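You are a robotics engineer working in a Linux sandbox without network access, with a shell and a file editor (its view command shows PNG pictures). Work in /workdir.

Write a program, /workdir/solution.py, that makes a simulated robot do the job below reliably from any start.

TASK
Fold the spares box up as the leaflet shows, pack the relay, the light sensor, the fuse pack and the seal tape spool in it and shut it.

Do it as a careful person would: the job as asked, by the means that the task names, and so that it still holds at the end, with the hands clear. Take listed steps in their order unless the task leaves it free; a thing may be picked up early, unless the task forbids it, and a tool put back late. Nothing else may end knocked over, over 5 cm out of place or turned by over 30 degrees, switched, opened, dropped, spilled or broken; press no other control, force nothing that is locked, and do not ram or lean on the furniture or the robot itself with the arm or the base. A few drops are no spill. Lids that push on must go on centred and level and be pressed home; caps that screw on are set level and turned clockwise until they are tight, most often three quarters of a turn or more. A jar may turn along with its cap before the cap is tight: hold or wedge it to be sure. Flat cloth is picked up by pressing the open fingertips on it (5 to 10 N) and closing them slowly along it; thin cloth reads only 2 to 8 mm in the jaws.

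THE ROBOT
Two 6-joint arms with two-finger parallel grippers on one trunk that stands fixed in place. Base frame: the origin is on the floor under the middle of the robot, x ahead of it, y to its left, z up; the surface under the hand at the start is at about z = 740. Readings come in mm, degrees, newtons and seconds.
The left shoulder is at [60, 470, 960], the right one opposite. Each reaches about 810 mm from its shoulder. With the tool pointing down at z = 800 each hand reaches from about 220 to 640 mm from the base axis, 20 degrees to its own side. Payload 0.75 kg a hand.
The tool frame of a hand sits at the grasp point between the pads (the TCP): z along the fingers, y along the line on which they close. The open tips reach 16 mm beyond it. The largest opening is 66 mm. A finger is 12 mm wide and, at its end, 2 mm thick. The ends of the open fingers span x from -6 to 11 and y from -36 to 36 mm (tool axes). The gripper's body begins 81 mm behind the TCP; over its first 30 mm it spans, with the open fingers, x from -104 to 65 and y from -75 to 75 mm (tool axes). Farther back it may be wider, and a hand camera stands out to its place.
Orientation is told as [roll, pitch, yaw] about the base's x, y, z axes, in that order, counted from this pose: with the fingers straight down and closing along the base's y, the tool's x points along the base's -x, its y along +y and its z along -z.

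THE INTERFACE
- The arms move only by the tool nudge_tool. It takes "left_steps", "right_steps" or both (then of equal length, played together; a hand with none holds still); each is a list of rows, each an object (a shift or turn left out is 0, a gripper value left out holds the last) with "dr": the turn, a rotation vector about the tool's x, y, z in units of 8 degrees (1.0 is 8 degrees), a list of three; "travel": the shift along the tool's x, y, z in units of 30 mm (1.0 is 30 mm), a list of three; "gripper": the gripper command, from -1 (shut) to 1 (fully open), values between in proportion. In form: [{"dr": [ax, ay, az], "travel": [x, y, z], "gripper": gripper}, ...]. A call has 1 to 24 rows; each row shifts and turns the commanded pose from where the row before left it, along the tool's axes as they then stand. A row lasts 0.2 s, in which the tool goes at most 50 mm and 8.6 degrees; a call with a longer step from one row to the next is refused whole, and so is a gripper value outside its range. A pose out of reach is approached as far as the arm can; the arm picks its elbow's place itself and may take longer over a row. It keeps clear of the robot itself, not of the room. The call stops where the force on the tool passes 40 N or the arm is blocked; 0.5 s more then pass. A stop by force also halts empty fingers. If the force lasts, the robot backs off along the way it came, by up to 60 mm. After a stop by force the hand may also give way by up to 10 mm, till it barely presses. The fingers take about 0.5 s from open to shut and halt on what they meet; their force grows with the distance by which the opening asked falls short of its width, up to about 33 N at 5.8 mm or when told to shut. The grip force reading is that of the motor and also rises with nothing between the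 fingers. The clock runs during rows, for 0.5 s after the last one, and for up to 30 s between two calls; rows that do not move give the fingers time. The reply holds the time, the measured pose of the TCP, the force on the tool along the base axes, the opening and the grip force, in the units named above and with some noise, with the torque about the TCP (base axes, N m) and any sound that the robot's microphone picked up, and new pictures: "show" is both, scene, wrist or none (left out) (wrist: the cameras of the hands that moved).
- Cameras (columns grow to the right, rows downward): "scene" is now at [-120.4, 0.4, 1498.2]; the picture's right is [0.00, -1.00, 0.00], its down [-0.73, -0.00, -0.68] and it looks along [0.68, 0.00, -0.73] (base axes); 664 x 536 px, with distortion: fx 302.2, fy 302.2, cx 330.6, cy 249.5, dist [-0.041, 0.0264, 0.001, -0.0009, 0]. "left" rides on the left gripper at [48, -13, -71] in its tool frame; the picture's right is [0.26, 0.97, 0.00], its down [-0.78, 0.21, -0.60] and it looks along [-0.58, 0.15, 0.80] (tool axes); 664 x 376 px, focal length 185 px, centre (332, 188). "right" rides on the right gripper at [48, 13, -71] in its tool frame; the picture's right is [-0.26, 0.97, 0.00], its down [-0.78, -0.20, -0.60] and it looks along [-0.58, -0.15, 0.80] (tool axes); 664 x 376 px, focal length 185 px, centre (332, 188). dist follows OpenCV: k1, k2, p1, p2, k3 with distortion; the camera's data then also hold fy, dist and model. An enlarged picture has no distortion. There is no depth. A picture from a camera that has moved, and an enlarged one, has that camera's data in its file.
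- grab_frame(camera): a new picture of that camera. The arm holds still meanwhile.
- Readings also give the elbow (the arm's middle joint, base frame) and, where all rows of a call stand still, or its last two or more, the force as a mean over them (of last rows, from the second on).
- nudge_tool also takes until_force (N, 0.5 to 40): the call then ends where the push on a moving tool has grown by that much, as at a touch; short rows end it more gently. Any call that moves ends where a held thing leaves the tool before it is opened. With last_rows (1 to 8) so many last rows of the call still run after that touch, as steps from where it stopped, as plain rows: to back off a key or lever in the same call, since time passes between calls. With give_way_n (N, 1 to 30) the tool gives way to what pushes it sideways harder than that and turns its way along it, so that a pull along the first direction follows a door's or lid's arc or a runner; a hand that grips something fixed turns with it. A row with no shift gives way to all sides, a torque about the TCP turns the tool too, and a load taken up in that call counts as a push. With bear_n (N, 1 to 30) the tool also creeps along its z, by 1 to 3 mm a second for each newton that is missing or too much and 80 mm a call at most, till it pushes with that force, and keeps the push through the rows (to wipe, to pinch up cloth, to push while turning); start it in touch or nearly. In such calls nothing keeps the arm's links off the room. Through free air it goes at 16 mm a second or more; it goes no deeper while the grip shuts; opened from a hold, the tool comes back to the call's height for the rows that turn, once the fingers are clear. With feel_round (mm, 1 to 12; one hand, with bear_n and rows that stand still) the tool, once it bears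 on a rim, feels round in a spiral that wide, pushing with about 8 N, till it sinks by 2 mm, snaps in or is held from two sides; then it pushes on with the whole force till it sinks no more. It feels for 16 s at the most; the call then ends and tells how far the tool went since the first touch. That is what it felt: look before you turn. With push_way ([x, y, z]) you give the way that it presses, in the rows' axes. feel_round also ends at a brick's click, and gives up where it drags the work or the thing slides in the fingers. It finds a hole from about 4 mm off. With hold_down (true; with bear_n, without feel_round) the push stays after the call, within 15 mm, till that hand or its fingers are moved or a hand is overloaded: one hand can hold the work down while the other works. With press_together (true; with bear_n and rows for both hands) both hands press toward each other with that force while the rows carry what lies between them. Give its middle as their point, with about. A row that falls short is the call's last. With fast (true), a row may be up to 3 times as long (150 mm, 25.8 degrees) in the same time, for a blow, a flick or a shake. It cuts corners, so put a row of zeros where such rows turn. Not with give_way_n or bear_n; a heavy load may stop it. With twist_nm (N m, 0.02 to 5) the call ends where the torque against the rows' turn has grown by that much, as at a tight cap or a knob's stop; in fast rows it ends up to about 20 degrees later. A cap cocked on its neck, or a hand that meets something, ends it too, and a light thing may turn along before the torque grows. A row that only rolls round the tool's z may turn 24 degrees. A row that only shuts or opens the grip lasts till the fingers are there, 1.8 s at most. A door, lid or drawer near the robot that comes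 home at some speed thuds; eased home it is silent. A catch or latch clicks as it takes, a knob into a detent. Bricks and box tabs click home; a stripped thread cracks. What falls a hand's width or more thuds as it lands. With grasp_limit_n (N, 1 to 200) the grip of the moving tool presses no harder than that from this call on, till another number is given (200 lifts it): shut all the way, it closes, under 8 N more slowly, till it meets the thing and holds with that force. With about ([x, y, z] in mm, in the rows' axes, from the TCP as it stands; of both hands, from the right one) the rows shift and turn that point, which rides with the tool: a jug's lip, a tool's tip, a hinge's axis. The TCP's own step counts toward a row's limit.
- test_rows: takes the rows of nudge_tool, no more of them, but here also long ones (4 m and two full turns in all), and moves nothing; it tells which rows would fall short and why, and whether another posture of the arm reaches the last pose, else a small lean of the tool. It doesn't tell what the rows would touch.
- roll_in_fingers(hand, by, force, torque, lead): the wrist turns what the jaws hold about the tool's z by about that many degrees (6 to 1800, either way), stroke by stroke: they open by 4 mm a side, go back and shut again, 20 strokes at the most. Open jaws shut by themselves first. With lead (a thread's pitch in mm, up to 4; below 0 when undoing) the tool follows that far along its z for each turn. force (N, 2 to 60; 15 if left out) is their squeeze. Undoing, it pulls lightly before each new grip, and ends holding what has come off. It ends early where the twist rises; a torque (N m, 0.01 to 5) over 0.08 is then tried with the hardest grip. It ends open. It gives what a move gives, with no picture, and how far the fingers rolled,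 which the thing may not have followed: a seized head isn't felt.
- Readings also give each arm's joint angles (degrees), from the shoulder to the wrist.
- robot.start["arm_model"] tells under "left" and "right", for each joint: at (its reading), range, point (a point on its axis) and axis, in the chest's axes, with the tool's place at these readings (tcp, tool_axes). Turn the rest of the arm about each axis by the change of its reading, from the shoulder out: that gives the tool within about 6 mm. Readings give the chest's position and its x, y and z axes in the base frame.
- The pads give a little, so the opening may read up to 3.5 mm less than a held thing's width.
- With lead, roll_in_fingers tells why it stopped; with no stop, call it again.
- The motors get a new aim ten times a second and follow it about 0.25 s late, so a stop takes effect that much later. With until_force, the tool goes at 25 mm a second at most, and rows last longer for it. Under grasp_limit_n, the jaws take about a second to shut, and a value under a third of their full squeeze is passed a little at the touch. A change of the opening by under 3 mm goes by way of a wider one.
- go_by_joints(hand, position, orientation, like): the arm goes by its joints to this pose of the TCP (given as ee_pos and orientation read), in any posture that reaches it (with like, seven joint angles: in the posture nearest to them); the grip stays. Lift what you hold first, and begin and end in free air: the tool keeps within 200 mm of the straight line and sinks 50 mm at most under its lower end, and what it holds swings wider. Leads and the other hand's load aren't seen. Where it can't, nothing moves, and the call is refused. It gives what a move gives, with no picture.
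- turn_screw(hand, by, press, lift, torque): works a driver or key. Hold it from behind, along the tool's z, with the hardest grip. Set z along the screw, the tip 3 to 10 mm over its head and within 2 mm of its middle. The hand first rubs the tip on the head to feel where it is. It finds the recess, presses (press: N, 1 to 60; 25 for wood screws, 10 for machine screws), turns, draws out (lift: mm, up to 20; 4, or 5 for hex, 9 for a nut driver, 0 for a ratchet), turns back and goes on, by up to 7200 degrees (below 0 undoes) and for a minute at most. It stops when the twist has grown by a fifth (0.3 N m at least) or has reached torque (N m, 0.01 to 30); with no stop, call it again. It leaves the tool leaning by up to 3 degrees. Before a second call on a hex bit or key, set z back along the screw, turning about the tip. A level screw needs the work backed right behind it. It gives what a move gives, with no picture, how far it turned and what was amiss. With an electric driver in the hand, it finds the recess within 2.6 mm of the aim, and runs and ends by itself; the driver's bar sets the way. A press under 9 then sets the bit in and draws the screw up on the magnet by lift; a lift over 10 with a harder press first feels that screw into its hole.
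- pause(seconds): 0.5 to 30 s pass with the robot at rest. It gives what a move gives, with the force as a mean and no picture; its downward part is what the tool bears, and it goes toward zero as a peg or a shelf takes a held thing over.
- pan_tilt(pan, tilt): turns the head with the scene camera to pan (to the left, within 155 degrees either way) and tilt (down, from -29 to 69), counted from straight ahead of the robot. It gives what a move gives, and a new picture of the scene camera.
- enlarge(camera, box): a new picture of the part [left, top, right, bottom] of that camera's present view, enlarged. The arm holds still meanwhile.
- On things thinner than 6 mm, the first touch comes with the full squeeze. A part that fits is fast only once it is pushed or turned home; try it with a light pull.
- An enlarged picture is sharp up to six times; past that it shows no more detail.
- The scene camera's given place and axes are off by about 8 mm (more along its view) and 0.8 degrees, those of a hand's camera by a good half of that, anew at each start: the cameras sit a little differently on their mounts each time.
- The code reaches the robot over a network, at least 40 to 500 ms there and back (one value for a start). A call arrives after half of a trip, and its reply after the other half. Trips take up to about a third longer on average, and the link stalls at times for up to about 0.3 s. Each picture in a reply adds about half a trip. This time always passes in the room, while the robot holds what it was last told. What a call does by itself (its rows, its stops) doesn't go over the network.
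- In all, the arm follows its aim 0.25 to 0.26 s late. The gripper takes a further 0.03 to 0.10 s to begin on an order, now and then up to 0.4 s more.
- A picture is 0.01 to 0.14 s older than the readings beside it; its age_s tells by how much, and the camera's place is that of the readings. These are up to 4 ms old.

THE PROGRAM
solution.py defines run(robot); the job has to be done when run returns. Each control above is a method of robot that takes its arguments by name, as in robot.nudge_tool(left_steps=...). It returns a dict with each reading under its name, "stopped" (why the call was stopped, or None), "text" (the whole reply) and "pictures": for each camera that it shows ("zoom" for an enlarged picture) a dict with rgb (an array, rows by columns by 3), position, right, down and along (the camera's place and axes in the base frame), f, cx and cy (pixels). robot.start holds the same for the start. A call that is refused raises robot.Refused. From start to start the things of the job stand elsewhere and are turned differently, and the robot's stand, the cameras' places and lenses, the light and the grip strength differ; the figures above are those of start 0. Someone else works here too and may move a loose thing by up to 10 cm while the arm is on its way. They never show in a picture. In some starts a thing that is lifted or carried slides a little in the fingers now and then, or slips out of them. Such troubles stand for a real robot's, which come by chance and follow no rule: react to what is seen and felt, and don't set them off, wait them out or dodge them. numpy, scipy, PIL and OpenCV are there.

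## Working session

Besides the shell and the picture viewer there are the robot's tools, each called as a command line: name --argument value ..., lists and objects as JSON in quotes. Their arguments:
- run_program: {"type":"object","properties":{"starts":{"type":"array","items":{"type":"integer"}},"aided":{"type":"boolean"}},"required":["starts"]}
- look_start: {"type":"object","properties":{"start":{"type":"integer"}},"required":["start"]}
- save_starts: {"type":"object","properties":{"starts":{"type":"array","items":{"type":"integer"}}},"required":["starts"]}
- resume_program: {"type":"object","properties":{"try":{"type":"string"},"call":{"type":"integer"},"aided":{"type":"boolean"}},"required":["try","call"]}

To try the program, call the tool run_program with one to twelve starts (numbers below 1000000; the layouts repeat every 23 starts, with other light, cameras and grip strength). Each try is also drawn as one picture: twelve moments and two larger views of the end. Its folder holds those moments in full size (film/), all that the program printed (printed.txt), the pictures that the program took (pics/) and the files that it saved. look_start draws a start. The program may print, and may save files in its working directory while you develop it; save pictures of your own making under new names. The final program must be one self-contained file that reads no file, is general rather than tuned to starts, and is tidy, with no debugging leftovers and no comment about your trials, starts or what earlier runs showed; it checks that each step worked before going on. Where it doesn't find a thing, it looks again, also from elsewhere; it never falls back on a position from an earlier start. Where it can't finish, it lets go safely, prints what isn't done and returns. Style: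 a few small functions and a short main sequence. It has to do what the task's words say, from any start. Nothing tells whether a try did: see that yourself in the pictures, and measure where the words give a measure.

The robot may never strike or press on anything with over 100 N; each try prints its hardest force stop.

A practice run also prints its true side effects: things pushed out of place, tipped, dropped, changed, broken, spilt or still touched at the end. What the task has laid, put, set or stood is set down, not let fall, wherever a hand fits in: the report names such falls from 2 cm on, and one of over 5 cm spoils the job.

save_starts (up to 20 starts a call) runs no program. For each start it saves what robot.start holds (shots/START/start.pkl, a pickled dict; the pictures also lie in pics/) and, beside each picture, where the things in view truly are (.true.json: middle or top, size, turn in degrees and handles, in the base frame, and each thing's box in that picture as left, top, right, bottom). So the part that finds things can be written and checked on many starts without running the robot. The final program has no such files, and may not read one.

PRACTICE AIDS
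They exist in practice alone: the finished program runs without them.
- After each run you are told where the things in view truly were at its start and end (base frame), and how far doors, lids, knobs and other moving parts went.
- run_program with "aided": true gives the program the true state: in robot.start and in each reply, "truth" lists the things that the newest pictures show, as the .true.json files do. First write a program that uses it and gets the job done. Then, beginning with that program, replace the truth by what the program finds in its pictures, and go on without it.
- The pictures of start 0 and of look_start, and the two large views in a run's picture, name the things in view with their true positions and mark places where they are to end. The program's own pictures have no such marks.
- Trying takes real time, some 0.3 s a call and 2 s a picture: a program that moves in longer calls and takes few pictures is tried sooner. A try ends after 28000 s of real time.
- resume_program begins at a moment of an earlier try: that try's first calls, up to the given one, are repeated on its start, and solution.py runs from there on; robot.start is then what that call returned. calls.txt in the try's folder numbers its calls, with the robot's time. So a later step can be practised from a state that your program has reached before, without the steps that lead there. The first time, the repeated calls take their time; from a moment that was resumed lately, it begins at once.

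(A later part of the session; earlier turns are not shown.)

View /workdir/pics/ends098.png

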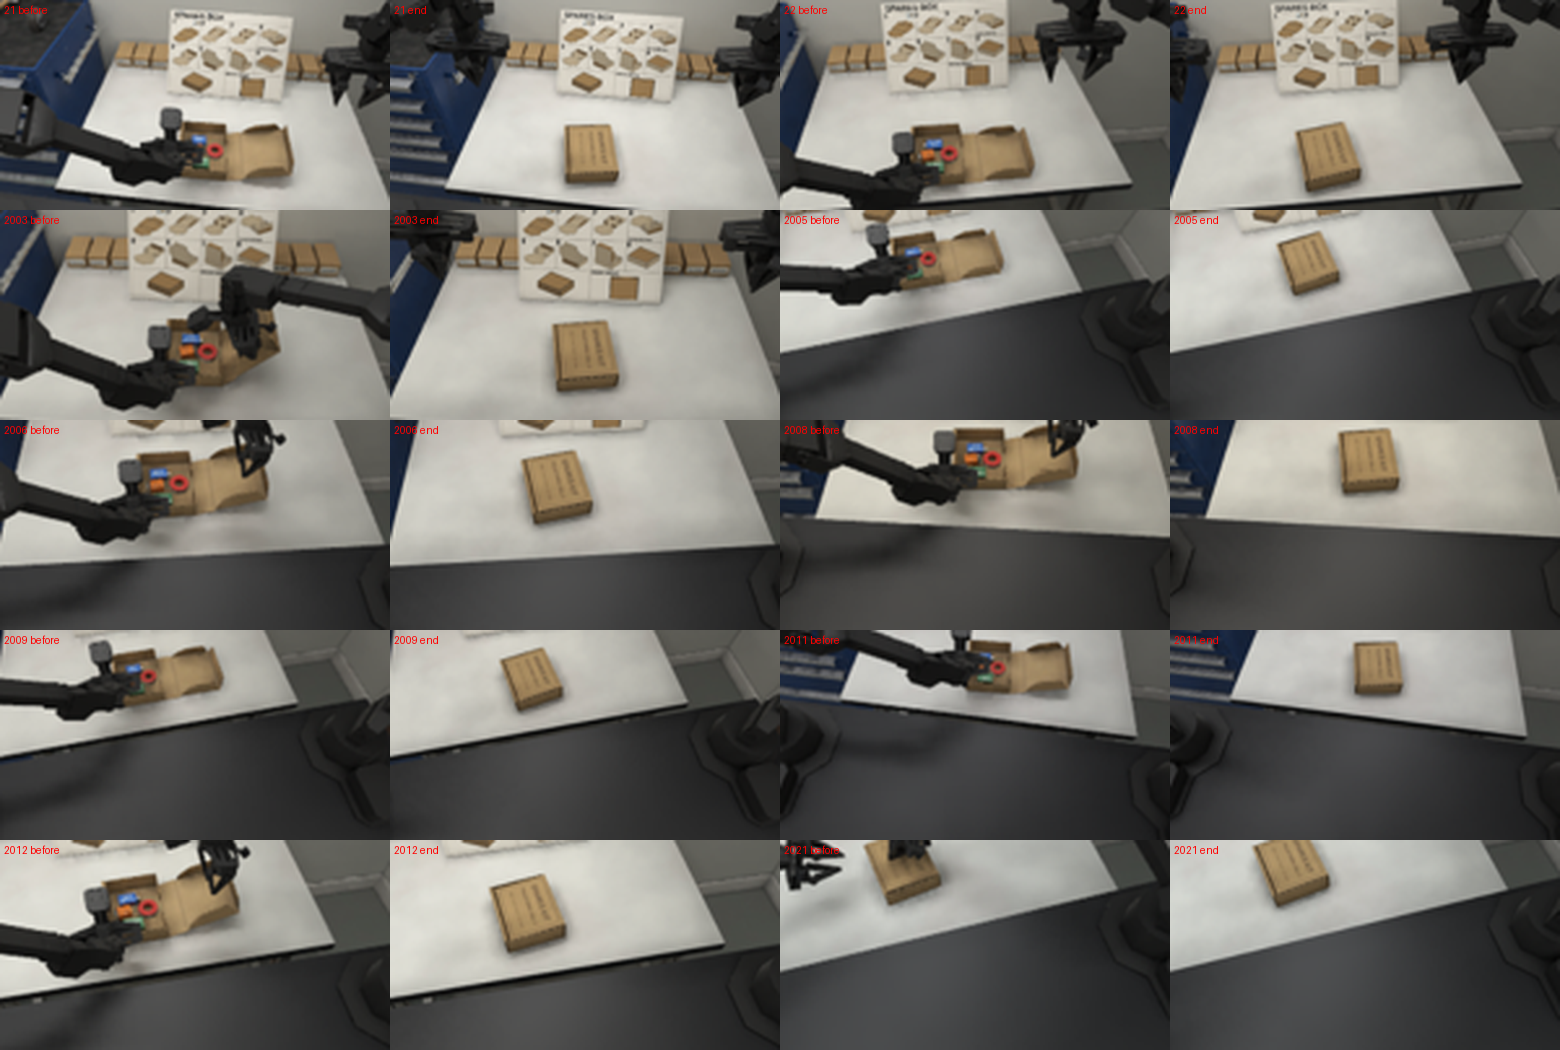

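```bash
cd /workdir && md5sum solution.py sol_plain_3.py && wc -l solution.py src/*.py && ls && cat mk.sh && ls pics | head -100
```

```text
b8af36d32d1de0a2906ac1743e9d5ae6  solution.py
b8af36d32d1de0a2906ac1743e9d5ae6  sol_plain_3.py
  1591 solution.py
   392 src/a.py
   328 src/b.py
   889 src/c.py
   107 src/dev.py
  3307 total
an1.py
an2.py
an3.py
an4.py
an5.py
an6.py
an7.py
an8.py
an9.py
col.py
cur.py
dev
ears.pkl
ed.py
edges.pkl
ends.py
ev.py
geo.py
h.pkl
hd.py
hd2.py
held.pkl
home.pkl
items.py
jut.py
lay.pkl
lay.py
lk.py
locked.pkl
log.pkl
lt.sh
m1.txt
m2.txt
mer.pkl
mer.py
mer2.py
mer3.py
mer4.py
mk.sh
mk2.sh
mock.py
mont.py
ov.py
pc.py
pics
pnp.pkl
raised.pkl
rect.py
runs
s19.pkl
s19b.pkl
sat.py
sat2.py
sat3.py
sel.py
shots
sides.pkl
sol_plain_1.py
sol_plain_2.py
sol_plain_3.py
solution.py
src
src_076
src_077
src_083
src_093
src_097
st.py
start0
sv.py
t1.py
t2.py
t3.py
top.py
tri.py
tv.py
wings.pkl
#!/bin/bash
# mk.sh [plain | run call 'python steps'] ; env STOP
cd /workdir; cat src/a.py src/b.py src/c.py > solution.py
[ "$1" == plain ] && sed -i "/^ *#D /d" solution.py && exit
python3 - "$@" <<'P'
import sys,glob,pickle,base64,os,re
s=open('solution.py').read()
s=re.sub(r'^( *)#D (.*)$',r'\1\2',s,flags=re.M)+open('src/dev.py').read()
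if os.environ.get('STOP'): s+=f"STOP={os.environ['STOP']!r}\n"
if os.environ.get("INJECT"): s+="INJECT=1\n"
if os.environ.get("TRIES"): s+=f"TRIES={os.environ['TRIES']}\n"
if len(sys.argv)>1:
    f=open(glob.glob(f'runs/{sys.argv[1]}*/states.pkl')[0],'rb')
    while True:
        S=pickle.load(f)
        if S['n']==int(sys.argv[2]): break
    s+=f"RESUME=pickle.loads(base64.b64decode({base64.b64encode(pickle.dumps(S))!r}))\ndef steps(job):\n    "+sys.argv[3].replace('\\n','\n    ')+'\n'
open('solution.py','w').write(s)
P
a.png
ends098.png
m.png
m119.png
m_ends.png
ov0.png
ov1.png
rect.png
```

```bash
cd /workdir && sed -n 1,420p solution.py
```

```text
"""Fold the spares box, pack the four spares in it and shut it.

Lengths are in mm, angles in degrees, forces in newtons. Box coordinates start under the middle
of the box's floor: u runs towards the robot, v towards the lid and w upwards.
"""
from collections import namedtuple
from functools import partial
from itertools import cycle, product

import cv2
import numpy as np
from scipy.ndimage import map_coordinates
from scipy.optimize import least_squares, minimize
from scipy.spatial.transform import Rotation


class Trouble(Exception):
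    """A move or a check went wrong; the step can be tried again."""


class Refusal(Trouble):
    """The robot would not make a move, and stands as before."""


class Unfinished(Exception):
    """A step has used up its tries."""


# ---------------------------------------------------------------- geometry

def vec(*values):
    return np.array(values, float)


TABLE = 740.0
ZERO, U, V, UP, DOWN = vec(0, 0, 0), vec(1, 0, 0), vec(0, 1, 0), vec(0, 0, 1), vec(0, 0, -1)
norm = np.linalg.norm


def turn(axis, angle=1.0):
    """Matrix of the turn about an axis, or of a rotation vector."""
    return cv2.Rodrigues(np.radians(axis * angle))[0]


def turn_vector(matrix):
    return Rotation.from_matrix(matrix).as_rotvec(degrees=True)


def wrap(angle):
    return (angle + 180) % 360 - 180


def bearing(direction):
    return np.degrees(np.arctan2(direction[1], direction[0]))


def slant(tilt, towards):
    """The direction that leans from straight down by tilt towards a bearing."""
    return turn(UP, towards) @ turn(V, -tilt) @ DOWN


def tool_axes(z, x):
    """Tool axes with the fingers along z and the camera as nearly towards x as can be."""
    x = x - z * (x @ z)
    x = x / norm(x)
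    return np.stack([x, np.cross(z, x), z], 1)


def leaning(tilt, towards):
    """Tool axes for leaning fingers that close level, with the camera underneath."""
    return tool_axes(slant(tilt, towards), turn(UP, towards) @ -U)


# The point between the fingertips, the tool's axes, the force to exert and the jaws' opening.
Pose = namedtuple("Pose", "tip axes push gap", defaults=(ZERO, 0.0))


def raised(pose, height):
    return pose._replace(tip=pose.tip + UP * height, push=ZERO)


def between(a, b, t):
    """The pose a share t of the way from a to b; the opening changes in steps of over 3 mm."""
    steps = max(1, int(abs(b.gap - a.gap) / 3.3))
    return Pose(a.tip + (b.tip - a.tip) * t, a.axes @ turn(turn_vector(a.axes.T @ b.axes), t),
                a.push + (b.push - a.push) * t, a.gap + (b.gap - a.gap) * round(steps * t) / steps)


def rows_between(a, b, step):
    """Number of rows that keeps shift, turn and change of force gentle."""
    turning = norm(turn_vector(a.axes.T @ b.axes)) / 6 + norm(b.push - a.push) / 4.5
    return int(np.ceil(max(1, norm(b.tip - a.tip) / step, turning) - 1e-6))


# ---------------------------------------------------------------- arms

class Arm:
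    """Kinematics of one arm, with the sag, friction and give of its soft joints."""

    LOW, HIGH = vec(-175, -104, 2, -175, -105, -175), vec(175, 70, 178, 175, 126, 175)
    GIVE = vec(.9, .3, .3, 1.5, .5, 4) / 1000     # degrees per N mm
    UPPER, FORE, HAND = vec(59.55, 0, 300), 300, 216
    TIP = vec(0, 0, 16)                           # fingertips, from the robot's grasp point
    UPRIGHT = np.diag([-1., 1, -1])
    # The outermost points of the gripper's body, its camera and the wrist, from the fingertips.
    HULL = vec((15, 75, -112), (-15, 75, -112), (15, -75, -112), (-15, -75, -112), (-104, 0, -116), (65, 0, -100),
               (40, 0, -216), (-40, 0, -216), (0, 40, -216), (0, -40, -216))

    def __init__(self, name, side):
        self.name, self.side = name, side
        self.shoulder = vec(60, 470 * side, 960)
        self.signs = vec(-1, 1, 1, -1, 1, -1) if side > 0 else np.ones(6)
        self.rest = Pose(vec(330, 260 * side, 1090), self.UPRIGHT)
        self.errors = np.zeros(15)   # joint offsets, camera shift, camera turn, base shift
        self.goal = self.rest
        self.joints = self.heading = self.command = None
        self.loaded = False

    def chain(self, q):
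        """Points on the joints' axes, those axes, the tip and the tool's axes."""
        base = turn(UP, q[0])
        upper = base @ turn(V, q[1])
        fore = upper @ turn(V, q[2])
        twist = fore @ turn(UP, q[3])
        tool = twist @ turn(V, q[4]) @ turn(UP, q[5])
        elbow = self.shoulder + upper @ self.UPPER
        wrist = elbow + fore[:, 2] * self.FORE
        return (np.array([self.shoulder, self.shoulder, elbow, wrist, wrist, wrist]),
                np.array([UP, base[:, 1], base[:, 1], fore[:, 2], twist[:, 1], tool[:, 2]]),
                wrist + tool[:, 2] * self.HAND, tool)

    def jacobian(self, q):
        points, axes, tip, _ = self.chain(q)
        return np.hstack([np.cross(axes, tip - points), axes]).T

    def true_place(self, q, errors=None):
        """Where tip and tool axes really are when the joints read q."""
        errors = self.errors if errors is None else errors
        tip, axes = self.chain(q + errors[:6])[2:]
        return tip + errors[12:], axes

    def camera(self, q, mount, errors=None):
        """Where the hand's camera really is, and its axes, from its nominal place on the tool."""
        errors = self.errors if errors is None else errors
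        tip, axes = self.true_place(q, errors)
        return tip + axes @ (mount[0] + errors[6:9]), axes @ turn(errors[9:12]) @ mount[1]

    def postures(self, pose):
        """Both sets of joint readings that give a pose; none if it is out of reach."""
        wrist = pose.tip - self.errors[12:] - pose.axes[:, 2] * self.HAND - self.shoulder
        a, b, d = norm(self.UPPER), self.FORE, norm(wrist)
        if d >= a + b:
            return []
        pan, slope = bearing(wrist), np.degrees(np.arccos(wrist[2] / d))
        upper = slope - np.degrees(np.arccos((a * a + d * d - b * b) / (2 * a * d))
                                   + np.arctan2(self.UPPER[0], self.UPPER[2]))
        fore = slope + np.degrees(np.arccos((b * b + d * d - a * a) / (2 * b * d)))
        m = (turn(UP, pan) @ turn(V, fore)).T @ pose.axes
        twist, roll = bearing(m[:, 2]), bearing((-m[2, 0], m[2, 1]))
        bend = np.degrees(np.arccos(np.clip(m[2, 2], -1, 1)))
        return [vec(pan, upper, fore - upper, *wrap(q)) - self.errors[:6]
                for q in (vec(twist, bend, roll), vec(twist + 180, -bend, roll + 180))]

    def margin(self, q):
        """Degrees to the nearest joint limit or to a straight wrist."""
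        return min((q - self.LOW).min(), (self.HIGH - q).min(), abs(q[4]) - 5)

    def nearest(self, pose, q):
        return min(self.postures(pose), key=lambda p: np.abs(p - q).sum(), default=None)

    def plan(self, poses):
        """The margin left along a path, and the posture to start it in."""
        path = list(poses[:1])
        for a, b in zip(poses, poses[1:]):
            n = rows_between(a._replace(push=ZERO), b._replace(push=ZERO), 40)
            path += [between(a, b, (i + 1) / n) for i in range(n)]
        best = -90, None
        for flipped, first in enumerate(self.postures(path[0])):
            q, room = first, 15
            for pose in path:
                before, q = q, self.nearest(pose, q)
                if q is None:
                    return -90, None
                room = min(room, self.margin(q), 35 - np.abs(q - before).max())
            if room - 3 * flipped > best[0]:
                best = room - 3 * flipped, first
        return best

    def lag(self, q):
        """How far the joints come to rest from their command, through weight and friction."""
        _, axes, _, tool = self.chain(q)
        upper, fore = np.sin(np.radians([q[1] + 11.2, q[1] + q[2]]))
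        hand = axes @ np.cross(tool[:, 2], DOWN)
        sag = vec(0, .63 * upper + .78 * fore + .22 * hand[1], .59 * fore + .2 * hand[1],
                  .4 * hand[3], .4 * hand[4], 0)
        return sag - vec(.2, .4 + .5 * upper, .47, .18, .17, .24) * self.heading

    def aim_at(self, q, pose):
        """Note and return the command (grasp point, axes) under which the arm settles at q."""
        give = self.GIVE * (self.jacobian(q)[:3].T @ pose.push)
        tip, axes = self.chain(q - self.lag(q) + give)[2:]
        self.joints, self.goal, self.command = q, pose, (tip - axes @ self.TIP, axes)
        return self.command

    def row_to(self, pose):
        """The next row of nudge_tool."""
        q = self.nearest(pose, self.joints)
        if q is None or (q < self.LOW).any() or (q > self.HIGH).any():
            raise Trouble(f"the {self.name} arm does not reach")
        self.heading = np.clip(self.heading + (q - self.joints) / .12, -1, 1)
        (point, axes), gap = self.command, self.goal.gap
        new_point, new_axes = self.aim_at(q, pose)
        row = {"travel": list(axes.T @ (new_point - point) / 30),
               "dr": list(turn_vector(axes.T @ new_axes) / 8)}
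        return row if pose.gap == gap else dict(row, gripper=pose.gap / 33 - 1)

    def read(self, reply):
        """The joint readings, sharpened by the reading of the tool's pose."""
        axes = Rotation.from_euler("xyz", reply[self.name + "_orientation"], degrees=True)
        axes = axes.as_matrix() @ self.UPRIGHT
        tip = reply[self.name + "_ee_pos"] + axes @ self.TIP
        q = np.delete(reply[self.name + "_joint angles"], 2) * self.signs
        weights = vec(1, 1, 1, 150, 150, 150)
        for _ in range(2):
            now, now_axes = self.chain(q)[2:]
            miss = np.r_[tip - now, np.radians(turn_vector(axes @ now_axes.T))] * weights
            jac = np.radians(self.jacobian(q)) * weights[:, None]
            q = q + np.linalg.solve(jac.T @ jac + .05 * np.eye(6), jac.T @ miss)
        return q

    def restart(self, reply):
        """Take the command to be where the arm now stands, as the robot does after a stop."""
        self.joints, self.heading = self.read(reply), np.zeros(6)
        tip, axes = self.chain(self.joints)[2:]
        self.command = tip - axes @ self.TIP, axes
        self.goal = Pose(*self.true_place(self.joints), ZERO, self.goal.gap)


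class Hands:
    """Moves the two arms and keeps the robot's latest readings."""

    def __init__(self, robot):
        self.robot, self.reply = robot, robot.start
        self.arms = Arm("left", 1), Arm("right", -1)
        self.clicks = 0
        for arm in self.arms:
            arm.goal = arm.goal._replace(gap=66)
            arm.restart(self.reply)

    def call(self, control, **arguments):
        try:
            self.reply = getattr(self.robot, control)(**arguments)
        except self.robot.Refused as why:
            raise Refusal(f"refused: {why}") from why
        self.clicks += self.reply["text"].count("click")
        if self.reply["stopped"]:
            raise Trouble(self.reply["stopped"].split(" (the readings")[0])

    def other(self, arm):
        return self.arms[arm is self.arms[0]]

    def tip(self, arm):
        return arm.true_place(arm.read(self.reply))[0]

    def gap(self, arm):
        return self.reply[arm.name + "_finger_gap"]

    def move(self, ways, step=12, rest=0, **options):
        """Lead each arm in ways through its poses along straight lines, all in step."""
        rows = {arm: [] for arm in ways}
        for poses in zip(*ways.values()):
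            n = max(rows_between(arm.goal, pose, step) for arm, pose in zip(ways, poses))
            for arm, pose in zip(ways, poses):
                start = arm.goal
                rows[arm] += [arm.row_to(between(start, pose, (i + 1) / n)) for i in range(n)]
        rows = {arm.name + "_steps": steps + [{}] * rest for arm, steps in rows.items()}
        for i in range(0, max(map(len, rows.values())), 24):
            self.call("nudge_tool", **options, **{name: steps[i:i + 24] for name, steps in rows.items()})

    def go(self, arm, *poses, **pace):
        self.move({arm: poses}, **pace)

    def grip(self, arm, gap):
        """Set the jaws' opening and return what they then measure."""
        if gap != arm.goal.gap:
            self.go(arm, arm.goal._replace(gap=gap), rest=3)
        return self.gap(arm)

    def lift(self, arm, height=80):
        self.go(arm, raised(arm.goal, 0), raised(arm.goal, height), step=20)

    def travel(self, arm, *poses):
        """Go by the joints to the first pose, in a posture from which the others can follow.

        Where that would swing the hand low, it goes by way of its resting place.
        """
        room, q = arm.plan(poses)
        if room < 0:
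            raise Trouble(f"the {arm.name} arm does not reach")
        heights = [arm.chain(joints)[2][2] for joints in np.linspace(arm.joints, q, 12)]
        if min(heights) < min(heights[0] - 15, heights[-1] - 15, TABLE + 100):
            self.swing(arm, arm.rest, arm.plan([arm.rest])[1])
        self.swing(arm, poses[0], q)
        self.grip(arm, poses[0].gap)

    def swing(self, arm, pose, q):
        arm.heading = np.clip((q - arm.joints) / 2, -1, 1)
        point, axes = arm.aim_at(q, pose._replace(gap=arm.goal.gap))
        angles = Rotation.from_matrix(axes @ arm.UPRIGHT).as_euler("xyz", degrees=True)
        self.call("go_by_joints", hand=arm.name, position=list(point), orientation=list(angles),
                  like=list(np.insert(q * arm.signs, 2, 0)))

    def hover(self, arm, *poses, height=80):
        self.travel(arm, raised(poses[0], height), *poses)

    def part(self):
        """Draw the hands some way towards their resting places, so that each has room to turn."""
        ways = {}
        for arm in self.arms:
            way = arm.rest.tip - arm.goal.tip
            pose = arm.goal._replace(tip=arm.goal.tip + way * 60 / max(norm(way), 60))
            q = arm.nearest(pose, arm.joints)
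            if q is not None and arm.margin(q) > 2 and np.abs(q - arm.joints).max() < 40:
                ways[arm] = [pose]
        if ways:
            self.move(ways, step=20)

    def park(self):
        """Take both hands, the higher one first, out of the scene camera's way."""
        if norm(self.arms[0].goal.tip - self.arms[1].goal.tip) < 200:
            self.part()
        for arm in sorted(self.arms, key=lambda arm: -arm.goal.tip[2]):
            if norm(arm.goal.tip - arm.rest.tip) > 1:
                self.travel(arm, arm.rest._replace(gap=arm.goal.gap))

    def press(self, arm, force):
        """Push down harder or softer till the hand reads that force."""
        for _ in range(5):
            missing = force - self.reply[arm.name + "_contact_force"][2]
            if abs(missing) < 1.5:
                break
            self.go(arm, arm.goal._replace(push=arm.goal.push + DOWN * min(missing, 2 + missing / 2)), rest=1)

    def work(self, arm, *poses, **pace):
        """Move one hand while the other, which holds the box down, braces against its push."""
        holder = self.other(arm)
        braced = [holder.goal._replace(push=vec(*-pose.push[:2] / 2, holder.goal.push[2]))
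                  for pose in poses]
        self.move({arm: poses, holder: braced}, **pace)

    def trace(self, arm, poses, step, most):
        """Work through poses one by one, learning the push that keeps the tip on them."""
        extra = ZERO
        for pose in poses:
            push = pose.push + extra
            push = push * min(1, most / (norm(push) + 1e-6))
            self.work(arm, pose._replace(push=push), step=step)
            jac = arm.jacobian(arm.joints)[:3]
            softness = np.radians(jac * arm.GIVE) @ jac.T + .3 * np.eye(3)
            more = .7 * np.linalg.solve(softness, pose.tip - self.tip(arm))
            extra = push - pose.push + more * min(1, 4 / (norm(more) + 1e-6))

    def recover(self):
        for _ in range(3):
            try:
                self.let_go()
                return self.park()
            except Trouble as why:
                print(f"letting go: {why}")
        raise Unfinished("getting the hands clear")

    def let_go(self):
        """After trouble: set down what is carried, open pinching jaws and rise clear."""
        for arm in self.arms:
            arm.restart(self.reply)
        for arm in self.arms:
            if self.gap(arm) > 1.5:
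                if arm.loaded:
                    self.set_down(arm)
                gap = min(66, self.gap(arm) + (12 if arm.loaded else 36))
                self.go(arm, arm.goal._replace(gap=gap), rest=3, grasp_limit_n=200)
            arm.loaded = False
            if arm.goal.tip[2] < TABLE + 100:
                self.lift(arm, TABLE + 110 - arm.goal.tip[2])

    def set_down(self, arm):
        """Lower the hand till what it carries touches something."""
        way = arm.goal.axes.T @ DOWN * (arm.goal.tip[2] - TABLE - 4) / 24 / 30
        self.reply = self.robot.nudge_tool(until_force=8, **{arm.name + "_steps": [{"travel": list(way)}] * 24})
        arm.restart(self.reply)


# ---------------------------------------------------------------- the box and the spares

def strip(v0, v1, half0, half1=None):
    """Corners of a panel that lies across the blank, its hinge first."""
    half1 = half1 or half0
    return [(-half0, v0), (half0, v0), (half1, v1), (-half1, v1)]


def blank_panels():
    """Each panel's parent and its corners on the flat blank, its hinge first."""
    panels = {"floor": (None, strip(-71.6, 71.6, 86.6)),
              "front wall": ("floor", strip(-71.6, -119.6, 85.5)),
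              "wall top": ("front wall", strip(-119.6, -126.4, 83.7)),
              "inner wall": ("wall top", strip(-126.4, -173.7, 83.7, 81)),
              "back wall": ("floor", strip(71.6, 119.6, 85.5)),
              "lid": ("back wall", strip(119.6, 252.7, 82)),
              "flap": ("lid", strip(252.7, 291.7, 76.8, 65.7))}
    for end, sign in ("near", 1), ("far", -1):
        side = end + " side"
        for name, parent, corners in (
                ("side", "floor", [(86.6, -68.2), (86.6, 68.2), (134.6, 68.2), (134.6, -68.2)]),
                ("front ear", side, [(132.5, -68.2), (90.5, -68.2), (90.5, -128.5), (122, -128.5), (132.5, -109.7)]),
                ("back ear", side, [(132.5, 68.2), (90.5, 68.2), (90.5, 123), (122, 123), (132.5, 103.4)]),
                ("wing", "lid", [(82, 245), (82, 126.4), (95, 132), (109, 148), (122, 171), (122, 229.7)])):
            panels[f"{end} {name}"] = parent, [(u * sign, v) for u, v in corners]
    return {name: (parent, np.array([(u, v, 1.5) for u, v in corners]))
            for name, (parent, corners) in panels.items()}
```

```bash
cd /workdir && sed -n 420,900p solution.py
```

```text
def edges_of(corners):
    """Start, end and outward normal of each edge of a flat panel."""
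    for a, b in zip(corners, np.roll(corners, -1, 0)):
        normal = np.cross(b - a, UP) / norm(b - a)
        yield a, b, normal * np.sign(normal @ (a - corners.mean(0)))


def on_blank(point):
    return any(cv2.pointPolygonTest(np.float32(corners[:, :2]), tuple(point[:2]), False) > 0
               for _, corners in PANELS.values())


PANELS = blank_panels()
HINGES = {name: np.cross(UP, next(edges_of(corners))[2]) for name, (_, corners) in PANELS.items()}
CUTS = {name: np.array([edge for edge in edges_of(corners) if not on_blank((edge[0] + edge[1]) / 2 + edge[2])])
        .reshape(-1, 3, 3) for name, (_, corners) in PANELS.items()}


class Box:
    """Where the box lies (x, y and the bearing of its v axis) and how far each fold is turned."""

    def __init__(self, place, angles=None):
        self.place = vec(*place[:2], wrap(place[2]))
        self.angles = dict(angles or dict.fromkeys(PANELS, 0.))
        self.origin = vec(*self.place[:2], TABLE)
        v = turn(UP, self.place[2]) @ U
        self.axes = np.stack([np.cross(v, UP) * -np.sign(v[1]), v, UP], 1)

    def point(self, u, v, w=0):
        return self.origin + self.axes @ vec(u, v, w)

    def spot(self, place):
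        """Box coordinates of a place on the table."""
        return (vec(*place[:2], TABLE) - self.origin) @ self.axes

    def panels(self):
        """For each panel the matrix and shift that take it from the flat blank into the room."""
        placed = {None: (self.axes, self.origin)}
        for name, (parent, corners) in PANELS.items():
            matrix, shift = placed[parent]
            folded = matrix @ turn(HINGES[name], self.angles[name])
            placed[name] = folded, shift + (matrix - folded) @ corners[0]
        del placed[None]
        return placed

    def pose(self, point, z, x=DOWN, push=ZERO, gap=0, finger=ZERO, edge=None):
        """The pose that puts the lower corner of the fingertips at a point in box coordinates.

        With finger, it is the inner face of the finger on that side; edge picks another spot
        along the fingertip's width.
        """
        axes = tool_axes(self.axes @ z, self.axes @ x)
        if edge is None:
            edge = 5 if abs(axes[2, 0]) < .1 else 11 if axes[2, 0] < 0 else -1
        offset = vec(edge, np.sign(axes[:, 1] @ self.axes @ finger) * gap / 2, 0)
        return Pose(self.point(*point) - axes @ offset, axes, self.axes @ push, gap)

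    def distance(self, other):
        """How far the blank's ends lie from those of another box."""
        return max(norm(self.point(0, v) - other.point(0, v)) for v in (-100, 200))


def block(length, width, height):
    return np.array([(x * length / 2, y * width / 2, z * height) for x in (-1, 1) for y in (-1, 1) for z in (0, 1)])


def disc(diameter, height):
    return np.array([turn(UP, a) @ vec(diameter / 2, 0, height) for a in range(0, 360, 15)])


# Hue range and shape of the coloured part, width in the jaws and place (u, v) in the box.
Spare = namedtuple("Spare", "name hues shape width slot")
SPARES = (Spare("relay", (10, 28), block(33, 27, 21), 27, (0, -20)),
          Spare("light sensor", (205, 235), block(45, 30, 18), 30, (-44, -12)),
          Spare("fuse pack", (115, 160), block(50, 32, 19), 32, (44, -13)),
          Spare("seal tape spool", (-12, 9), disc(50, 17), 50, (-6, 37)))


# ---------------------------------------------------------------- seeing

def best_fit(score, start, spread):
    """The values near start at which score is highest."""
    for scale in 1, .15:
        simplex = start + np.vstack([0 * spread, np.diag(spread * scale)])
        start = minimize(lambda x: -score(x), start, method="Nelder-Mead",
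                         options={"initial_simplex": simplex, "xatol": .1, "fatol": np.inf}).x
    return start


class View:
    """A picture, its camera's place and what its colours tell."""

    def __init__(self, picture, camera=None):
        self.position, self.axes = camera or (
            picture["position"], np.stack([picture[k] for k in ("right", "down", "along")], 1))
        self.focal, self.centre = picture["f"], vec(picture["cx"], picture["cy"])
        rgb = picture["rgb"].astype(np.float32)
        pale = rgb.min(2)
        rgb /= np.median(rgb[pale >= np.percentile(pale, 90)], 0)
        hue, self.saturation, self.value = cv2.split(cv2.cvtColor(rgb, cv2.COLOR_RGB2HSV))
        self.hue = (hue + 60) % 360 - 60
        self.warmth = cv2.GaussianBlur(rgb[..., 0] - rgb[..., 2], (0, 0), .8)
        # self.card is 1 on card, -1 on the table and 0 on anything else; self.cuts marks thin dark lines.
        card = np.clip((self.saturation - .18) / .1, -1, 1)
        other = (card > 0) & ((self.hue < 27) | (self.hue > 55))
        lit = np.clip((self.value - np.where(card > 0, .2, .42)) / .1, 0, 1)
        self.card = np.float32(np.where(other, 0, card) * lit)
        self.shades = np.log(self.value[self.card > .5])
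        around = cv2.morphologyEx(self.value, cv2.MORPH_CLOSE, np.ones((9, 9)))
        self.cuts = cv2.GaussianBlur((around - self.value) / (around + .2), (0, 0), 1.2) - .08

    def pixels(self, points, camera=None):
        position, axes = camera or (self.position, self.axes)
        seen = (points - position) @ axes
        return seen[..., :2] / np.maximum(seen[..., 2:], 1) * self.focal + self.centre

    def spot(self, pixel, height=0):
        """The point at a height above the table that a pixel shows."""
        ray = self.axes @ vec(*(pixel - self.centre) / self.focal, 1)
        return self.position + ray * (TABLE + height - self.position[2]) / ray[2]

    def fine(self, points):
        """Pixels in the sixteenths that OpenCV draws with."""
        return np.int32(np.round(self.pixels(points) * 16))

    def cover(self, solids):
        """The mask of the pixels that some convex solids cover."""
        mask = np.zeros(self.card.shape, np.uint8)
        for corners in solids:
            cv2.fillConvexPoly(mask, cv2.convexHull(self.fine(corners)), 1, shift=4)
        return mask

    def match(self, box):
        """How well a box's outline and its dark cut edges agree with the picture."""
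        slabs, lines = [], np.zeros(self.card.shape, np.uint8)
        for name, (matrix, shift) in box.panels().items():
            corners = PANELS[name][1] @ matrix.T + shift
            slabs.append(np.vstack([corners + matrix[:, 2] * 1.5, corners - matrix[:, 2] * 1.5]))
            cuts = CUTS[name] @ matrix.T
            facing = cuts[:, 2] @ (self.position - corners[0]) > .2 * norm(self.position - corners[0])
            cv2.polylines(lines, list(self.fine(cuts[facing, :2] + shift)), False, 1, shift=4)
        return np.vdot(self.card, self.cover(slabs)) + 12 * np.vdot(self.cuts, lines)

    def shading(self, box):
        """How well the card's brightness is explained by giving each panel one shade."""
        faces = [PANELS[name][1] @ matrix.T + shift for name, (matrix, shift) in box.panels().items()]
        labels = np.zeros(self.card.shape, np.uint8)
        for i in np.argsort([face.mean(0) @ vec(-.1, 0, 1) for face in faces]):
            cv2.fillConvexPoly(labels, self.fine(faces[i]), int(i + 1), shift=4)
        labels = labels[self.card > .5]
        return (np.bincount(labels, self.shades) ** 2 / np.maximum(np.bincount(labels), 1)).sum()

    def likeness(self, box):
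        return self.match(box) + self.shading(box)

    def fit_place(self, box, spread):
        place = best_fit(lambda x: self.match(Box(x, box.angles)), box.place, vec(1, 1, .35) * spread)
        return Box(place, box.angles)

    def fit_folds(self, box, names):
        """The box with the named folds turned alike to where they match best."""
        def turned(angle):
            return Box(box.place, {**box.angles, **dict.fromkeys(names, angle)})
        rough = max(range(-45 if "ear" in names[0] else 0, 150, 3), key=lambda a: self.likeness(turned(a)))
        return max([box] + [turned(rough + d) for d in range(-2, 3)], key=self.likeness)

    def fit_lid(self, box):
        """The box with its place, back wall and lid fitted together, from open to shut."""
        def posed(x):
            return Box(x[:3], {**box.angles, "back wall": x[3], "lid": x[4]})
        return max((posed(best_fit(lambda x: self.match(posed(x)), vec(*box.place, *angles), vec(12, 12, 5, 10, 10)))
                    for angles in ((90, 90), (70, 70), (45, 45), (15, 0))), key=self.likeness)

    def fit_box(self, box, folds=()):
        """The box as this picture shows it; folds are groups of panels that may have turned."""
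        for names in folds:
            box = self.fit_folds(box, names)
        box = self.fit_place(box, 12)
        for names in folds:
            box = self.fit_folds(box, names)
        return self.fit_place(box, 2) if folds else box

    def agreement(self, box):
        """The share of the box's plainly seen outline area that is card in the picture."""
        mask = self.cover(PANELS[name][1] @ matrix.T + shift for name, (matrix, shift) in box.panels().items())
        return np.vdot(self.card > 0, mask * 1.) / max(np.vdot(np.abs(self.card) > 0, mask * 1.), mask.sum() / 3, 1)

    def blobs(self, hues):
        """Convex masks of the patches in a range of hues; near the card's hue they have to be more vivid."""
        vivid = self.saturation > np.interp(self.hue, (21, 25, 60, 100), (.3, .5, .5, .25))
        colour = (self.hue > hues[0]) & (self.hue < hues[1]) & (self.value > .2) & vivid
        colour = cv2.morphologyEx(np.uint8(colour), cv2.MORPH_CLOSE, np.ones((5, 5)))
        hulls = map(cv2.convexHull, cv2.findContours(colour, cv2.RETR_EXTERNAL, cv2.CHAIN_APPROX_SIMPLE)[0])
        return [cv2.fillConvexPoly(np.zeros_like(colour), hull, 1) for hull in hulls if cv2.contourArea(hull) > 30]

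    def find(self, spare, near=None):
        """x, y and bearing of a spare on the table or in the box, or None."""
        ground = np.where(self.saturation > .2, (abs(self.hue - 40) < 15) & (self.value > .12), self.value > .3)
        best, found = .15, None
        for blob in self.blobs(spare.hues):
            spot = self.spot(np.argwhere(blob).mean(0)[::-1], 12)
            if 180 < spot[0] < 800 and abs(spot[1]) < 560 and (near is None or norm(spot[:2] - near[:2]) < 130):
                size = blob.sum() / max(self.cover([spare.shape + vec(*spot[:2], TABLE)]).sum(), 1)
                around = ground[cv2.dilate(blob, np.ones((13, 13))) > blob].mean()
                cut_off = blob.sum() > blob[1:-1, 1:-1].sum()
                merit = min(size, 1 / size) * min(around / .6, 1) / (3 if cut_off else 1)
                if merit > best:
                    best, found = merit, (blob, spot)
        return found and self.fit_spare(spare, *found)

    def fit_spare(self, spare, blob, spot):
        evidence = cv2.GaussianBlur(np.float32(np.where(blob, 1, -np.clip(self.value * 3, .3, 1))), (0, 0), 1)

        def score(x):
            return np.vdot(evidence, self.cover([spare.shape @ turn(UP, x[2]).T + vec(*x[:2], TABLE)]))
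        return max((best_fit(score, vec(*spot[:2], angle), vec(4, 4, 20)) for angle in (0, 45, 90, 135)), key=score)

    def bright(self, xs, ys):
        """Whether the points of a grid at the table's height are as bright as the table."""
        column, row = self.pixels(np.array([[(x, y, TABLE) for y in ys] for x in xs], float)).transpose(2, 0, 1)
        return map_coordinates(self.value, [row, column], order=1, mode="nearest") > .45

    def table_edges(self):
        """The least x at which the table is seen right across the middle, and the y of its left edge."""
        near = self.bright(range(150, 400), range(-200, 201, 10)).mean(1) > .9
        beyond = self.bright(range(350, 600, 5), range(300, 520)).mean(0) < .4
        return 150 + np.argmax(near), 300 + np.argmax(np.r_[beyond, True])

    def aim(self, box):
        """Turn the camera till the box's outline roughly matches the picture."""
        axes = self.axes

        def score(x):
            self.axes = axes @ turn(x)
            return self.match(box)
        self.axes = axes @ turn(best_fit(score, ZERO, vec(4, 4, 4)))

    def edges_near(self, pixels, across, reach):
        """Where card gives way to table on lines across some pixels, and which of these finds are clear."""
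        def sample(image, at):
            return map_coordinates(image, [at[..., 1], at[..., 0]], order=1, mode="nearest")

        offsets = np.arange(-reach - 2, reach + 2.1, .5)
        profile = sample(self.warmth, pixels[:, None] + offsets[:, None] * across[:, None])
        drop = profile[:, :-4] - profile[:, 4:]
        peak = drop[:, 1:-1].argmax(1) + 1
        before, top, after = (drop[np.arange(len(drop)), peak + d] for d in (-1, 0, 1))
        fraction = np.clip((before - after) / np.minimum(before - 2 * top + after, -1e-6) / 2, -1, 1)
        edge = pixels + (offsets[peak + 2] + fraction / 2)[:, None] * across
        unhidden = sample(self.value, edge + 7 * across) > .7 * sample(self.value, edge - 3 * across)
        inside = (edge > 3).all(1) & (edge < np.subtract(self.warmth.shape[::-1], 4)).all(1)
        return edge, (top > .06) & unhidden & inside

    def fit_blank(self, box):
        """The camera's place that fits the flat blank's edges in the picture, and its covariance.

        Returns None if too little of the outline is found.
        """
        points, normals = BLANK_RIM @ box.axes.T + box.origin, BLANK_NORMALS @ box.axes.T

        def seen(x, points):
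            return self.pixels(points, shifted(self.position, self.axes, x))

        def misses(y):
            return np.r_[((seen(y, points) - edge) * across).sum(1)[good], (y - x) * .02]

        x = np.zeros(6)
        for reach in 30, 15, 8, 4, 3:
            start = seen(x, points)
            across = (seen(x, points + np.cross(normals, UP)) - start) @ vec((0, -1), (1, 0))
            across *= np.sign(((seen(x, points + normals) - start) * across).sum(1))[:, None]
            across /= norm(across, axis=1)[:, None] + 1e-9
            edge, good = self.edges_near(start, across, reach)
            if good.sum() < 70:
                return None
            fit = least_squares(misses, x, loss="cauchy", f_scale=reach / 6)
            x = fit.x
        if (np.abs(fit.fun[:-6]) < 1).mean() < .8:
            return None
        return shifted(self.position, self.axes, x), np.linalg.inv(fit.jac.T @ fit.jac)


def shifted(position, axes, x):
    """A camera shifted along and turned about its own axes; a unit of turn is 1 mm at 300 mm."""
    return position + axes @ x[:3], axes @ turn(np.degrees(x[3:] / 300))


def blank_rim():
    """Points on the upper edge of the flat blank's outline, and its outward normals there."""
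    rim = [(a + (b - a) * s / norm(b - a) + UP * 1.5, normal)
           for name, cuts in CUTS.items() for a, b, normal in cuts
           if not on_blank((a + b) / 2 + 8 * normal) and not ("wing" in name and min(a[1], b[1]) < 170)
           for s in np.arange(3, norm(b - a) - 2.9, 4)]
    return np.array([(p, n) for p, n in rim if not (p[1] < -170 and 28 < abs(p[0]) < 67)]).transpose(1, 0, 2)


BLANK_RIM, BLANK_NORMALS = blank_rim()


class Job(Hands):
    """The hands, together with what the cameras have shown."""

    def __init__(self, robot):
        super().__init__(robot)
        self.wide = View(robot.start["pictures"]["scene"])
        self.camera = self.box = self.table_edge = self.table_side = None
        self.station = None   # x and y at which the box is worked on, and how far it may lie from there

    @property
    def front(self):
        """The arm on the side of the front wall."""
        return self.arms[int(self.box.place[2] > 0)]

    @property
    def back(self):
        return self.other(self.front)

    def inward(self, arm):
        """The sign of v in which an arm reaches across the box."""
        return 1 if arm is self.front else -1

    def clearance(self, pose):
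        """How far a hand keeps from the robot's base, the cabinet left of the table and the leaflet."""
        x, y, z = (pose.tip + Arm.HULL @ pose.axes.T).T
        foot, middle = max(615, self.table_edge + 385), self.table_side - 460
        leaflet = np.maximum(foot + (z - TABLE) / 5 - x, abs(y - middle) - 215)
        return np.min([np.maximum(x - 195, z - 830), self.table_side + 35 - y, leaflet])

    def room(self, arm, *poses):
        """Degrees left in the joints along a path, or half millimetres round the hand; 10 is ample."""
        return min(arm.plan(poses)[0], min(map(self.clearance, poses)) / 2, 10)

    def turn_head(self, pan):
        """Begin afresh from another standpoint of the scene camera."""
        self.call("pan_tilt", pan=pan, tilt=47)
        self.wide, self.camera, self.box = View(self.reply["pictures"]["scene"]), None, None

    def scene(self, points):
        """An enlarged view of the scene camera that takes in some points."""
        pixels = self.wide.pixels(np.array(points, float))
        size = np.tile(self.wide.card.shape[::-1], 2)
        box = np.clip(np.r_[pixels.min(0), pixels.max(0)], 0, size - 1)
        return View(self.robot.enlarge(camera="scene", box=[int(b) for b in box])["pictures"]["zoom"], self.camera)

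    def overview(self):
        return self.scene([(x, y, TABLE) for x in (170, 780) for y in (-520, 520)])

    def close_up(self):
        ends = [matrix @ PANELS[name][1].mean(0) + shift for name, (matrix, shift) in self.box.panels().items()]
        return self.scene([end + vec(x, y, 0) for end in ends for x in (-85, 85) for y in (-85, 85)])

    def wrist(self, arm):
        """A view of a hand's camera, with the joint readings and the camera's place on the tool."""
        self.call("pause", seconds=.5)
        view, q = View(self.robot.grab_frame(camera=arm.name)["pictures"][arm.name]), arm.read(self.reply)
        tip, axes = arm.chain(q)[2:]
        mount = axes.T @ (view.position - tip), axes.T @ view.axes
        view.position, view.axes = arm.camera(q, mount)
        return view, q, mount

    def search(self):
        """Find the box anywhere on the table."""
        view = self.overview()
        guesses = ([Box((430, 0, way + d)) for way in (-90, 90) for d in (-30, 0, 30)] if self.box is None else
                   [Box(self.box.place + (0, y, 0), self.box.angles) for y in (-90, 0, 90)])
        self.box = max((view.fit_place(box, 40) for box in guesses), key=view.match)
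        return view

    def look(self, *folds):
        """Measure the box and some of its folds; returns how far it lies from where it was thought."""
        before = self.box
        for _ in range(3):
            view, guess = self.close_up(), self.box
            self.box = view.fit_box(guess, [[names] if isinstance(names, str) else names for names in folds])
            if view.agreement(self.box) < .85:
                self.search()
            elif self.box.distance(guess) < 30:
                return self.box.distance(before)
        raise Trouble("the box is not where it can be made out")

    def approach(self, arm, path, height=70):
        """Hover over the first pose of path(), and follow the box if it has moved meanwhile."""
        for _ in range(3):
            self.hover(arm, *path(), height=height)
            if self.look() < 10:
                return
        raise Trouble("the box does not lie still")


def attempt(job, what, act, done, tries=5, placed=True):
    """Do a step, with the box at its station, till a look shows that it is done."""
    for _ in range(tries):
        if placed and job.station:
            slide(job)
        try:
            act()
            job.park()
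        except Trouble as why:
            print(f"{what}: {why}")
            job.recover()
        try:
            if done():
                return
            print(f"{what}: not yet")
        except Trouble as why:
            print(f"{what}: {why}")
    raise Unfinished(what)


# ---------------------------------------------------------------- calibration

# Bearing, tilt and roll of the hand, and how far it stands back from and above the blank's middle.
SURVEY = ((50, 10, 0, 90, 190), (10, 25, 0, 90, 150), (95, 25, 0, 100, 130), (60, 25, -90, 20, 140),
          (100, 40, -60, 90, 110), (50, 25, 70, 60, 150), (20, 35, 110, 60, 110), (50, 40, 150, 110, 110),
          (60, 30, 0, 130, 90))


def survey_poses(job, arm):
    """The poses of SURVEY that an arm can take with ease, drawn towards its shoulder where need be."""
    for towards, tilt, roll, back, height in SURVEY:
        axes = leaning(tilt, -arm.side * towards) @ turn(UP, -arm.side * roll)
        sight = axes @ vec(-.15, arm.side * .1, 1)
        tip = job.box.point(0, 50, height) - turn(UP, bearing(sight)) @ U * back
        for share in np.arange(0, .5, .03):
            pose = Pose(tip + (arm.shoulder - tip) * (share, share, 0), axes, ZERO, 66)
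            room, q = arm.plan([pose])
            if room > 8 and 30 < q[2] < 160 and q[4] > 0 and job.clearance(pose) > 10:
                yield pose
                break


def survey(job, arm):
    """Views of the flat blank from many postures of one arm."""
    for pose in survey_poses(job, arm):
        try:
            job.travel(arm, pose)
        except Refusal:
            arm.restart(job.reply)
        else:
            yield (arm, *job.wrist(arm))
    job.park()


def fit_arms(job, shots):
    """Fit the arms' errors (15 values each) and the blank's shift and turn to the views of the blank."""
    seen = []
    for arm, view, q, mount in shots:
        view.position, view.axes = arm.camera(q, mount)
        view.aim(job.box)
        fit = view.fit_blank(job.box)
        if fit:
            seen.append((arm, q, mount, fit[0], np.linalg.cholesky(np.linalg.inv(.3 * (fit[1] + np.eye(6)))).T))
    if min(sum(shot[0] is arm for shot in seen) for arm in job.arms) < 4:
        raise Trouble("the hands' cameras do not make out the blank")
    spread = np.tile(vec(1, 1, 1, 3, 2, 3, 4, 4, 4, .4, .4, .4, 2, 2, 2), 2)

    def with_blank(x, position, axes):
        turned, origin = turn(UP, x[32]), job.box.origin
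        return origin + vec(x[30], x[31], 0) + turned @ (position - origin), turned @ axes

    def misses(x):
        found = [x[:30] / spread]
        for arm, q, mount, camera, weights in seen:
            position, axes = with_blank(x, *camera)
            model_position, model_axes = arm.camera(q, mount, x[:15] if arm.side > 0 else x[15:30])
            found.append(weights @ np.r_[axes.T @ (model_position - position),
                                         np.radians(turn_vector(axes.T @ model_axes)) * 300])
        return np.concatenate(found)

    x = least_squares(misses, np.zeros(33), loss="soft_l1").x
    job.arms[0].errors, job.arms[1].errors = x[:15], x[15:30]
    job.camera = with_blank(x, *job.camera)
    job.box = Box(job.box.place + x[30:])


def calibrate(job):
    """Use the flat blank as a target to bring the scene camera and both arms into one frame."""
    calibrated, pans = False, cycle((8, -8))
```

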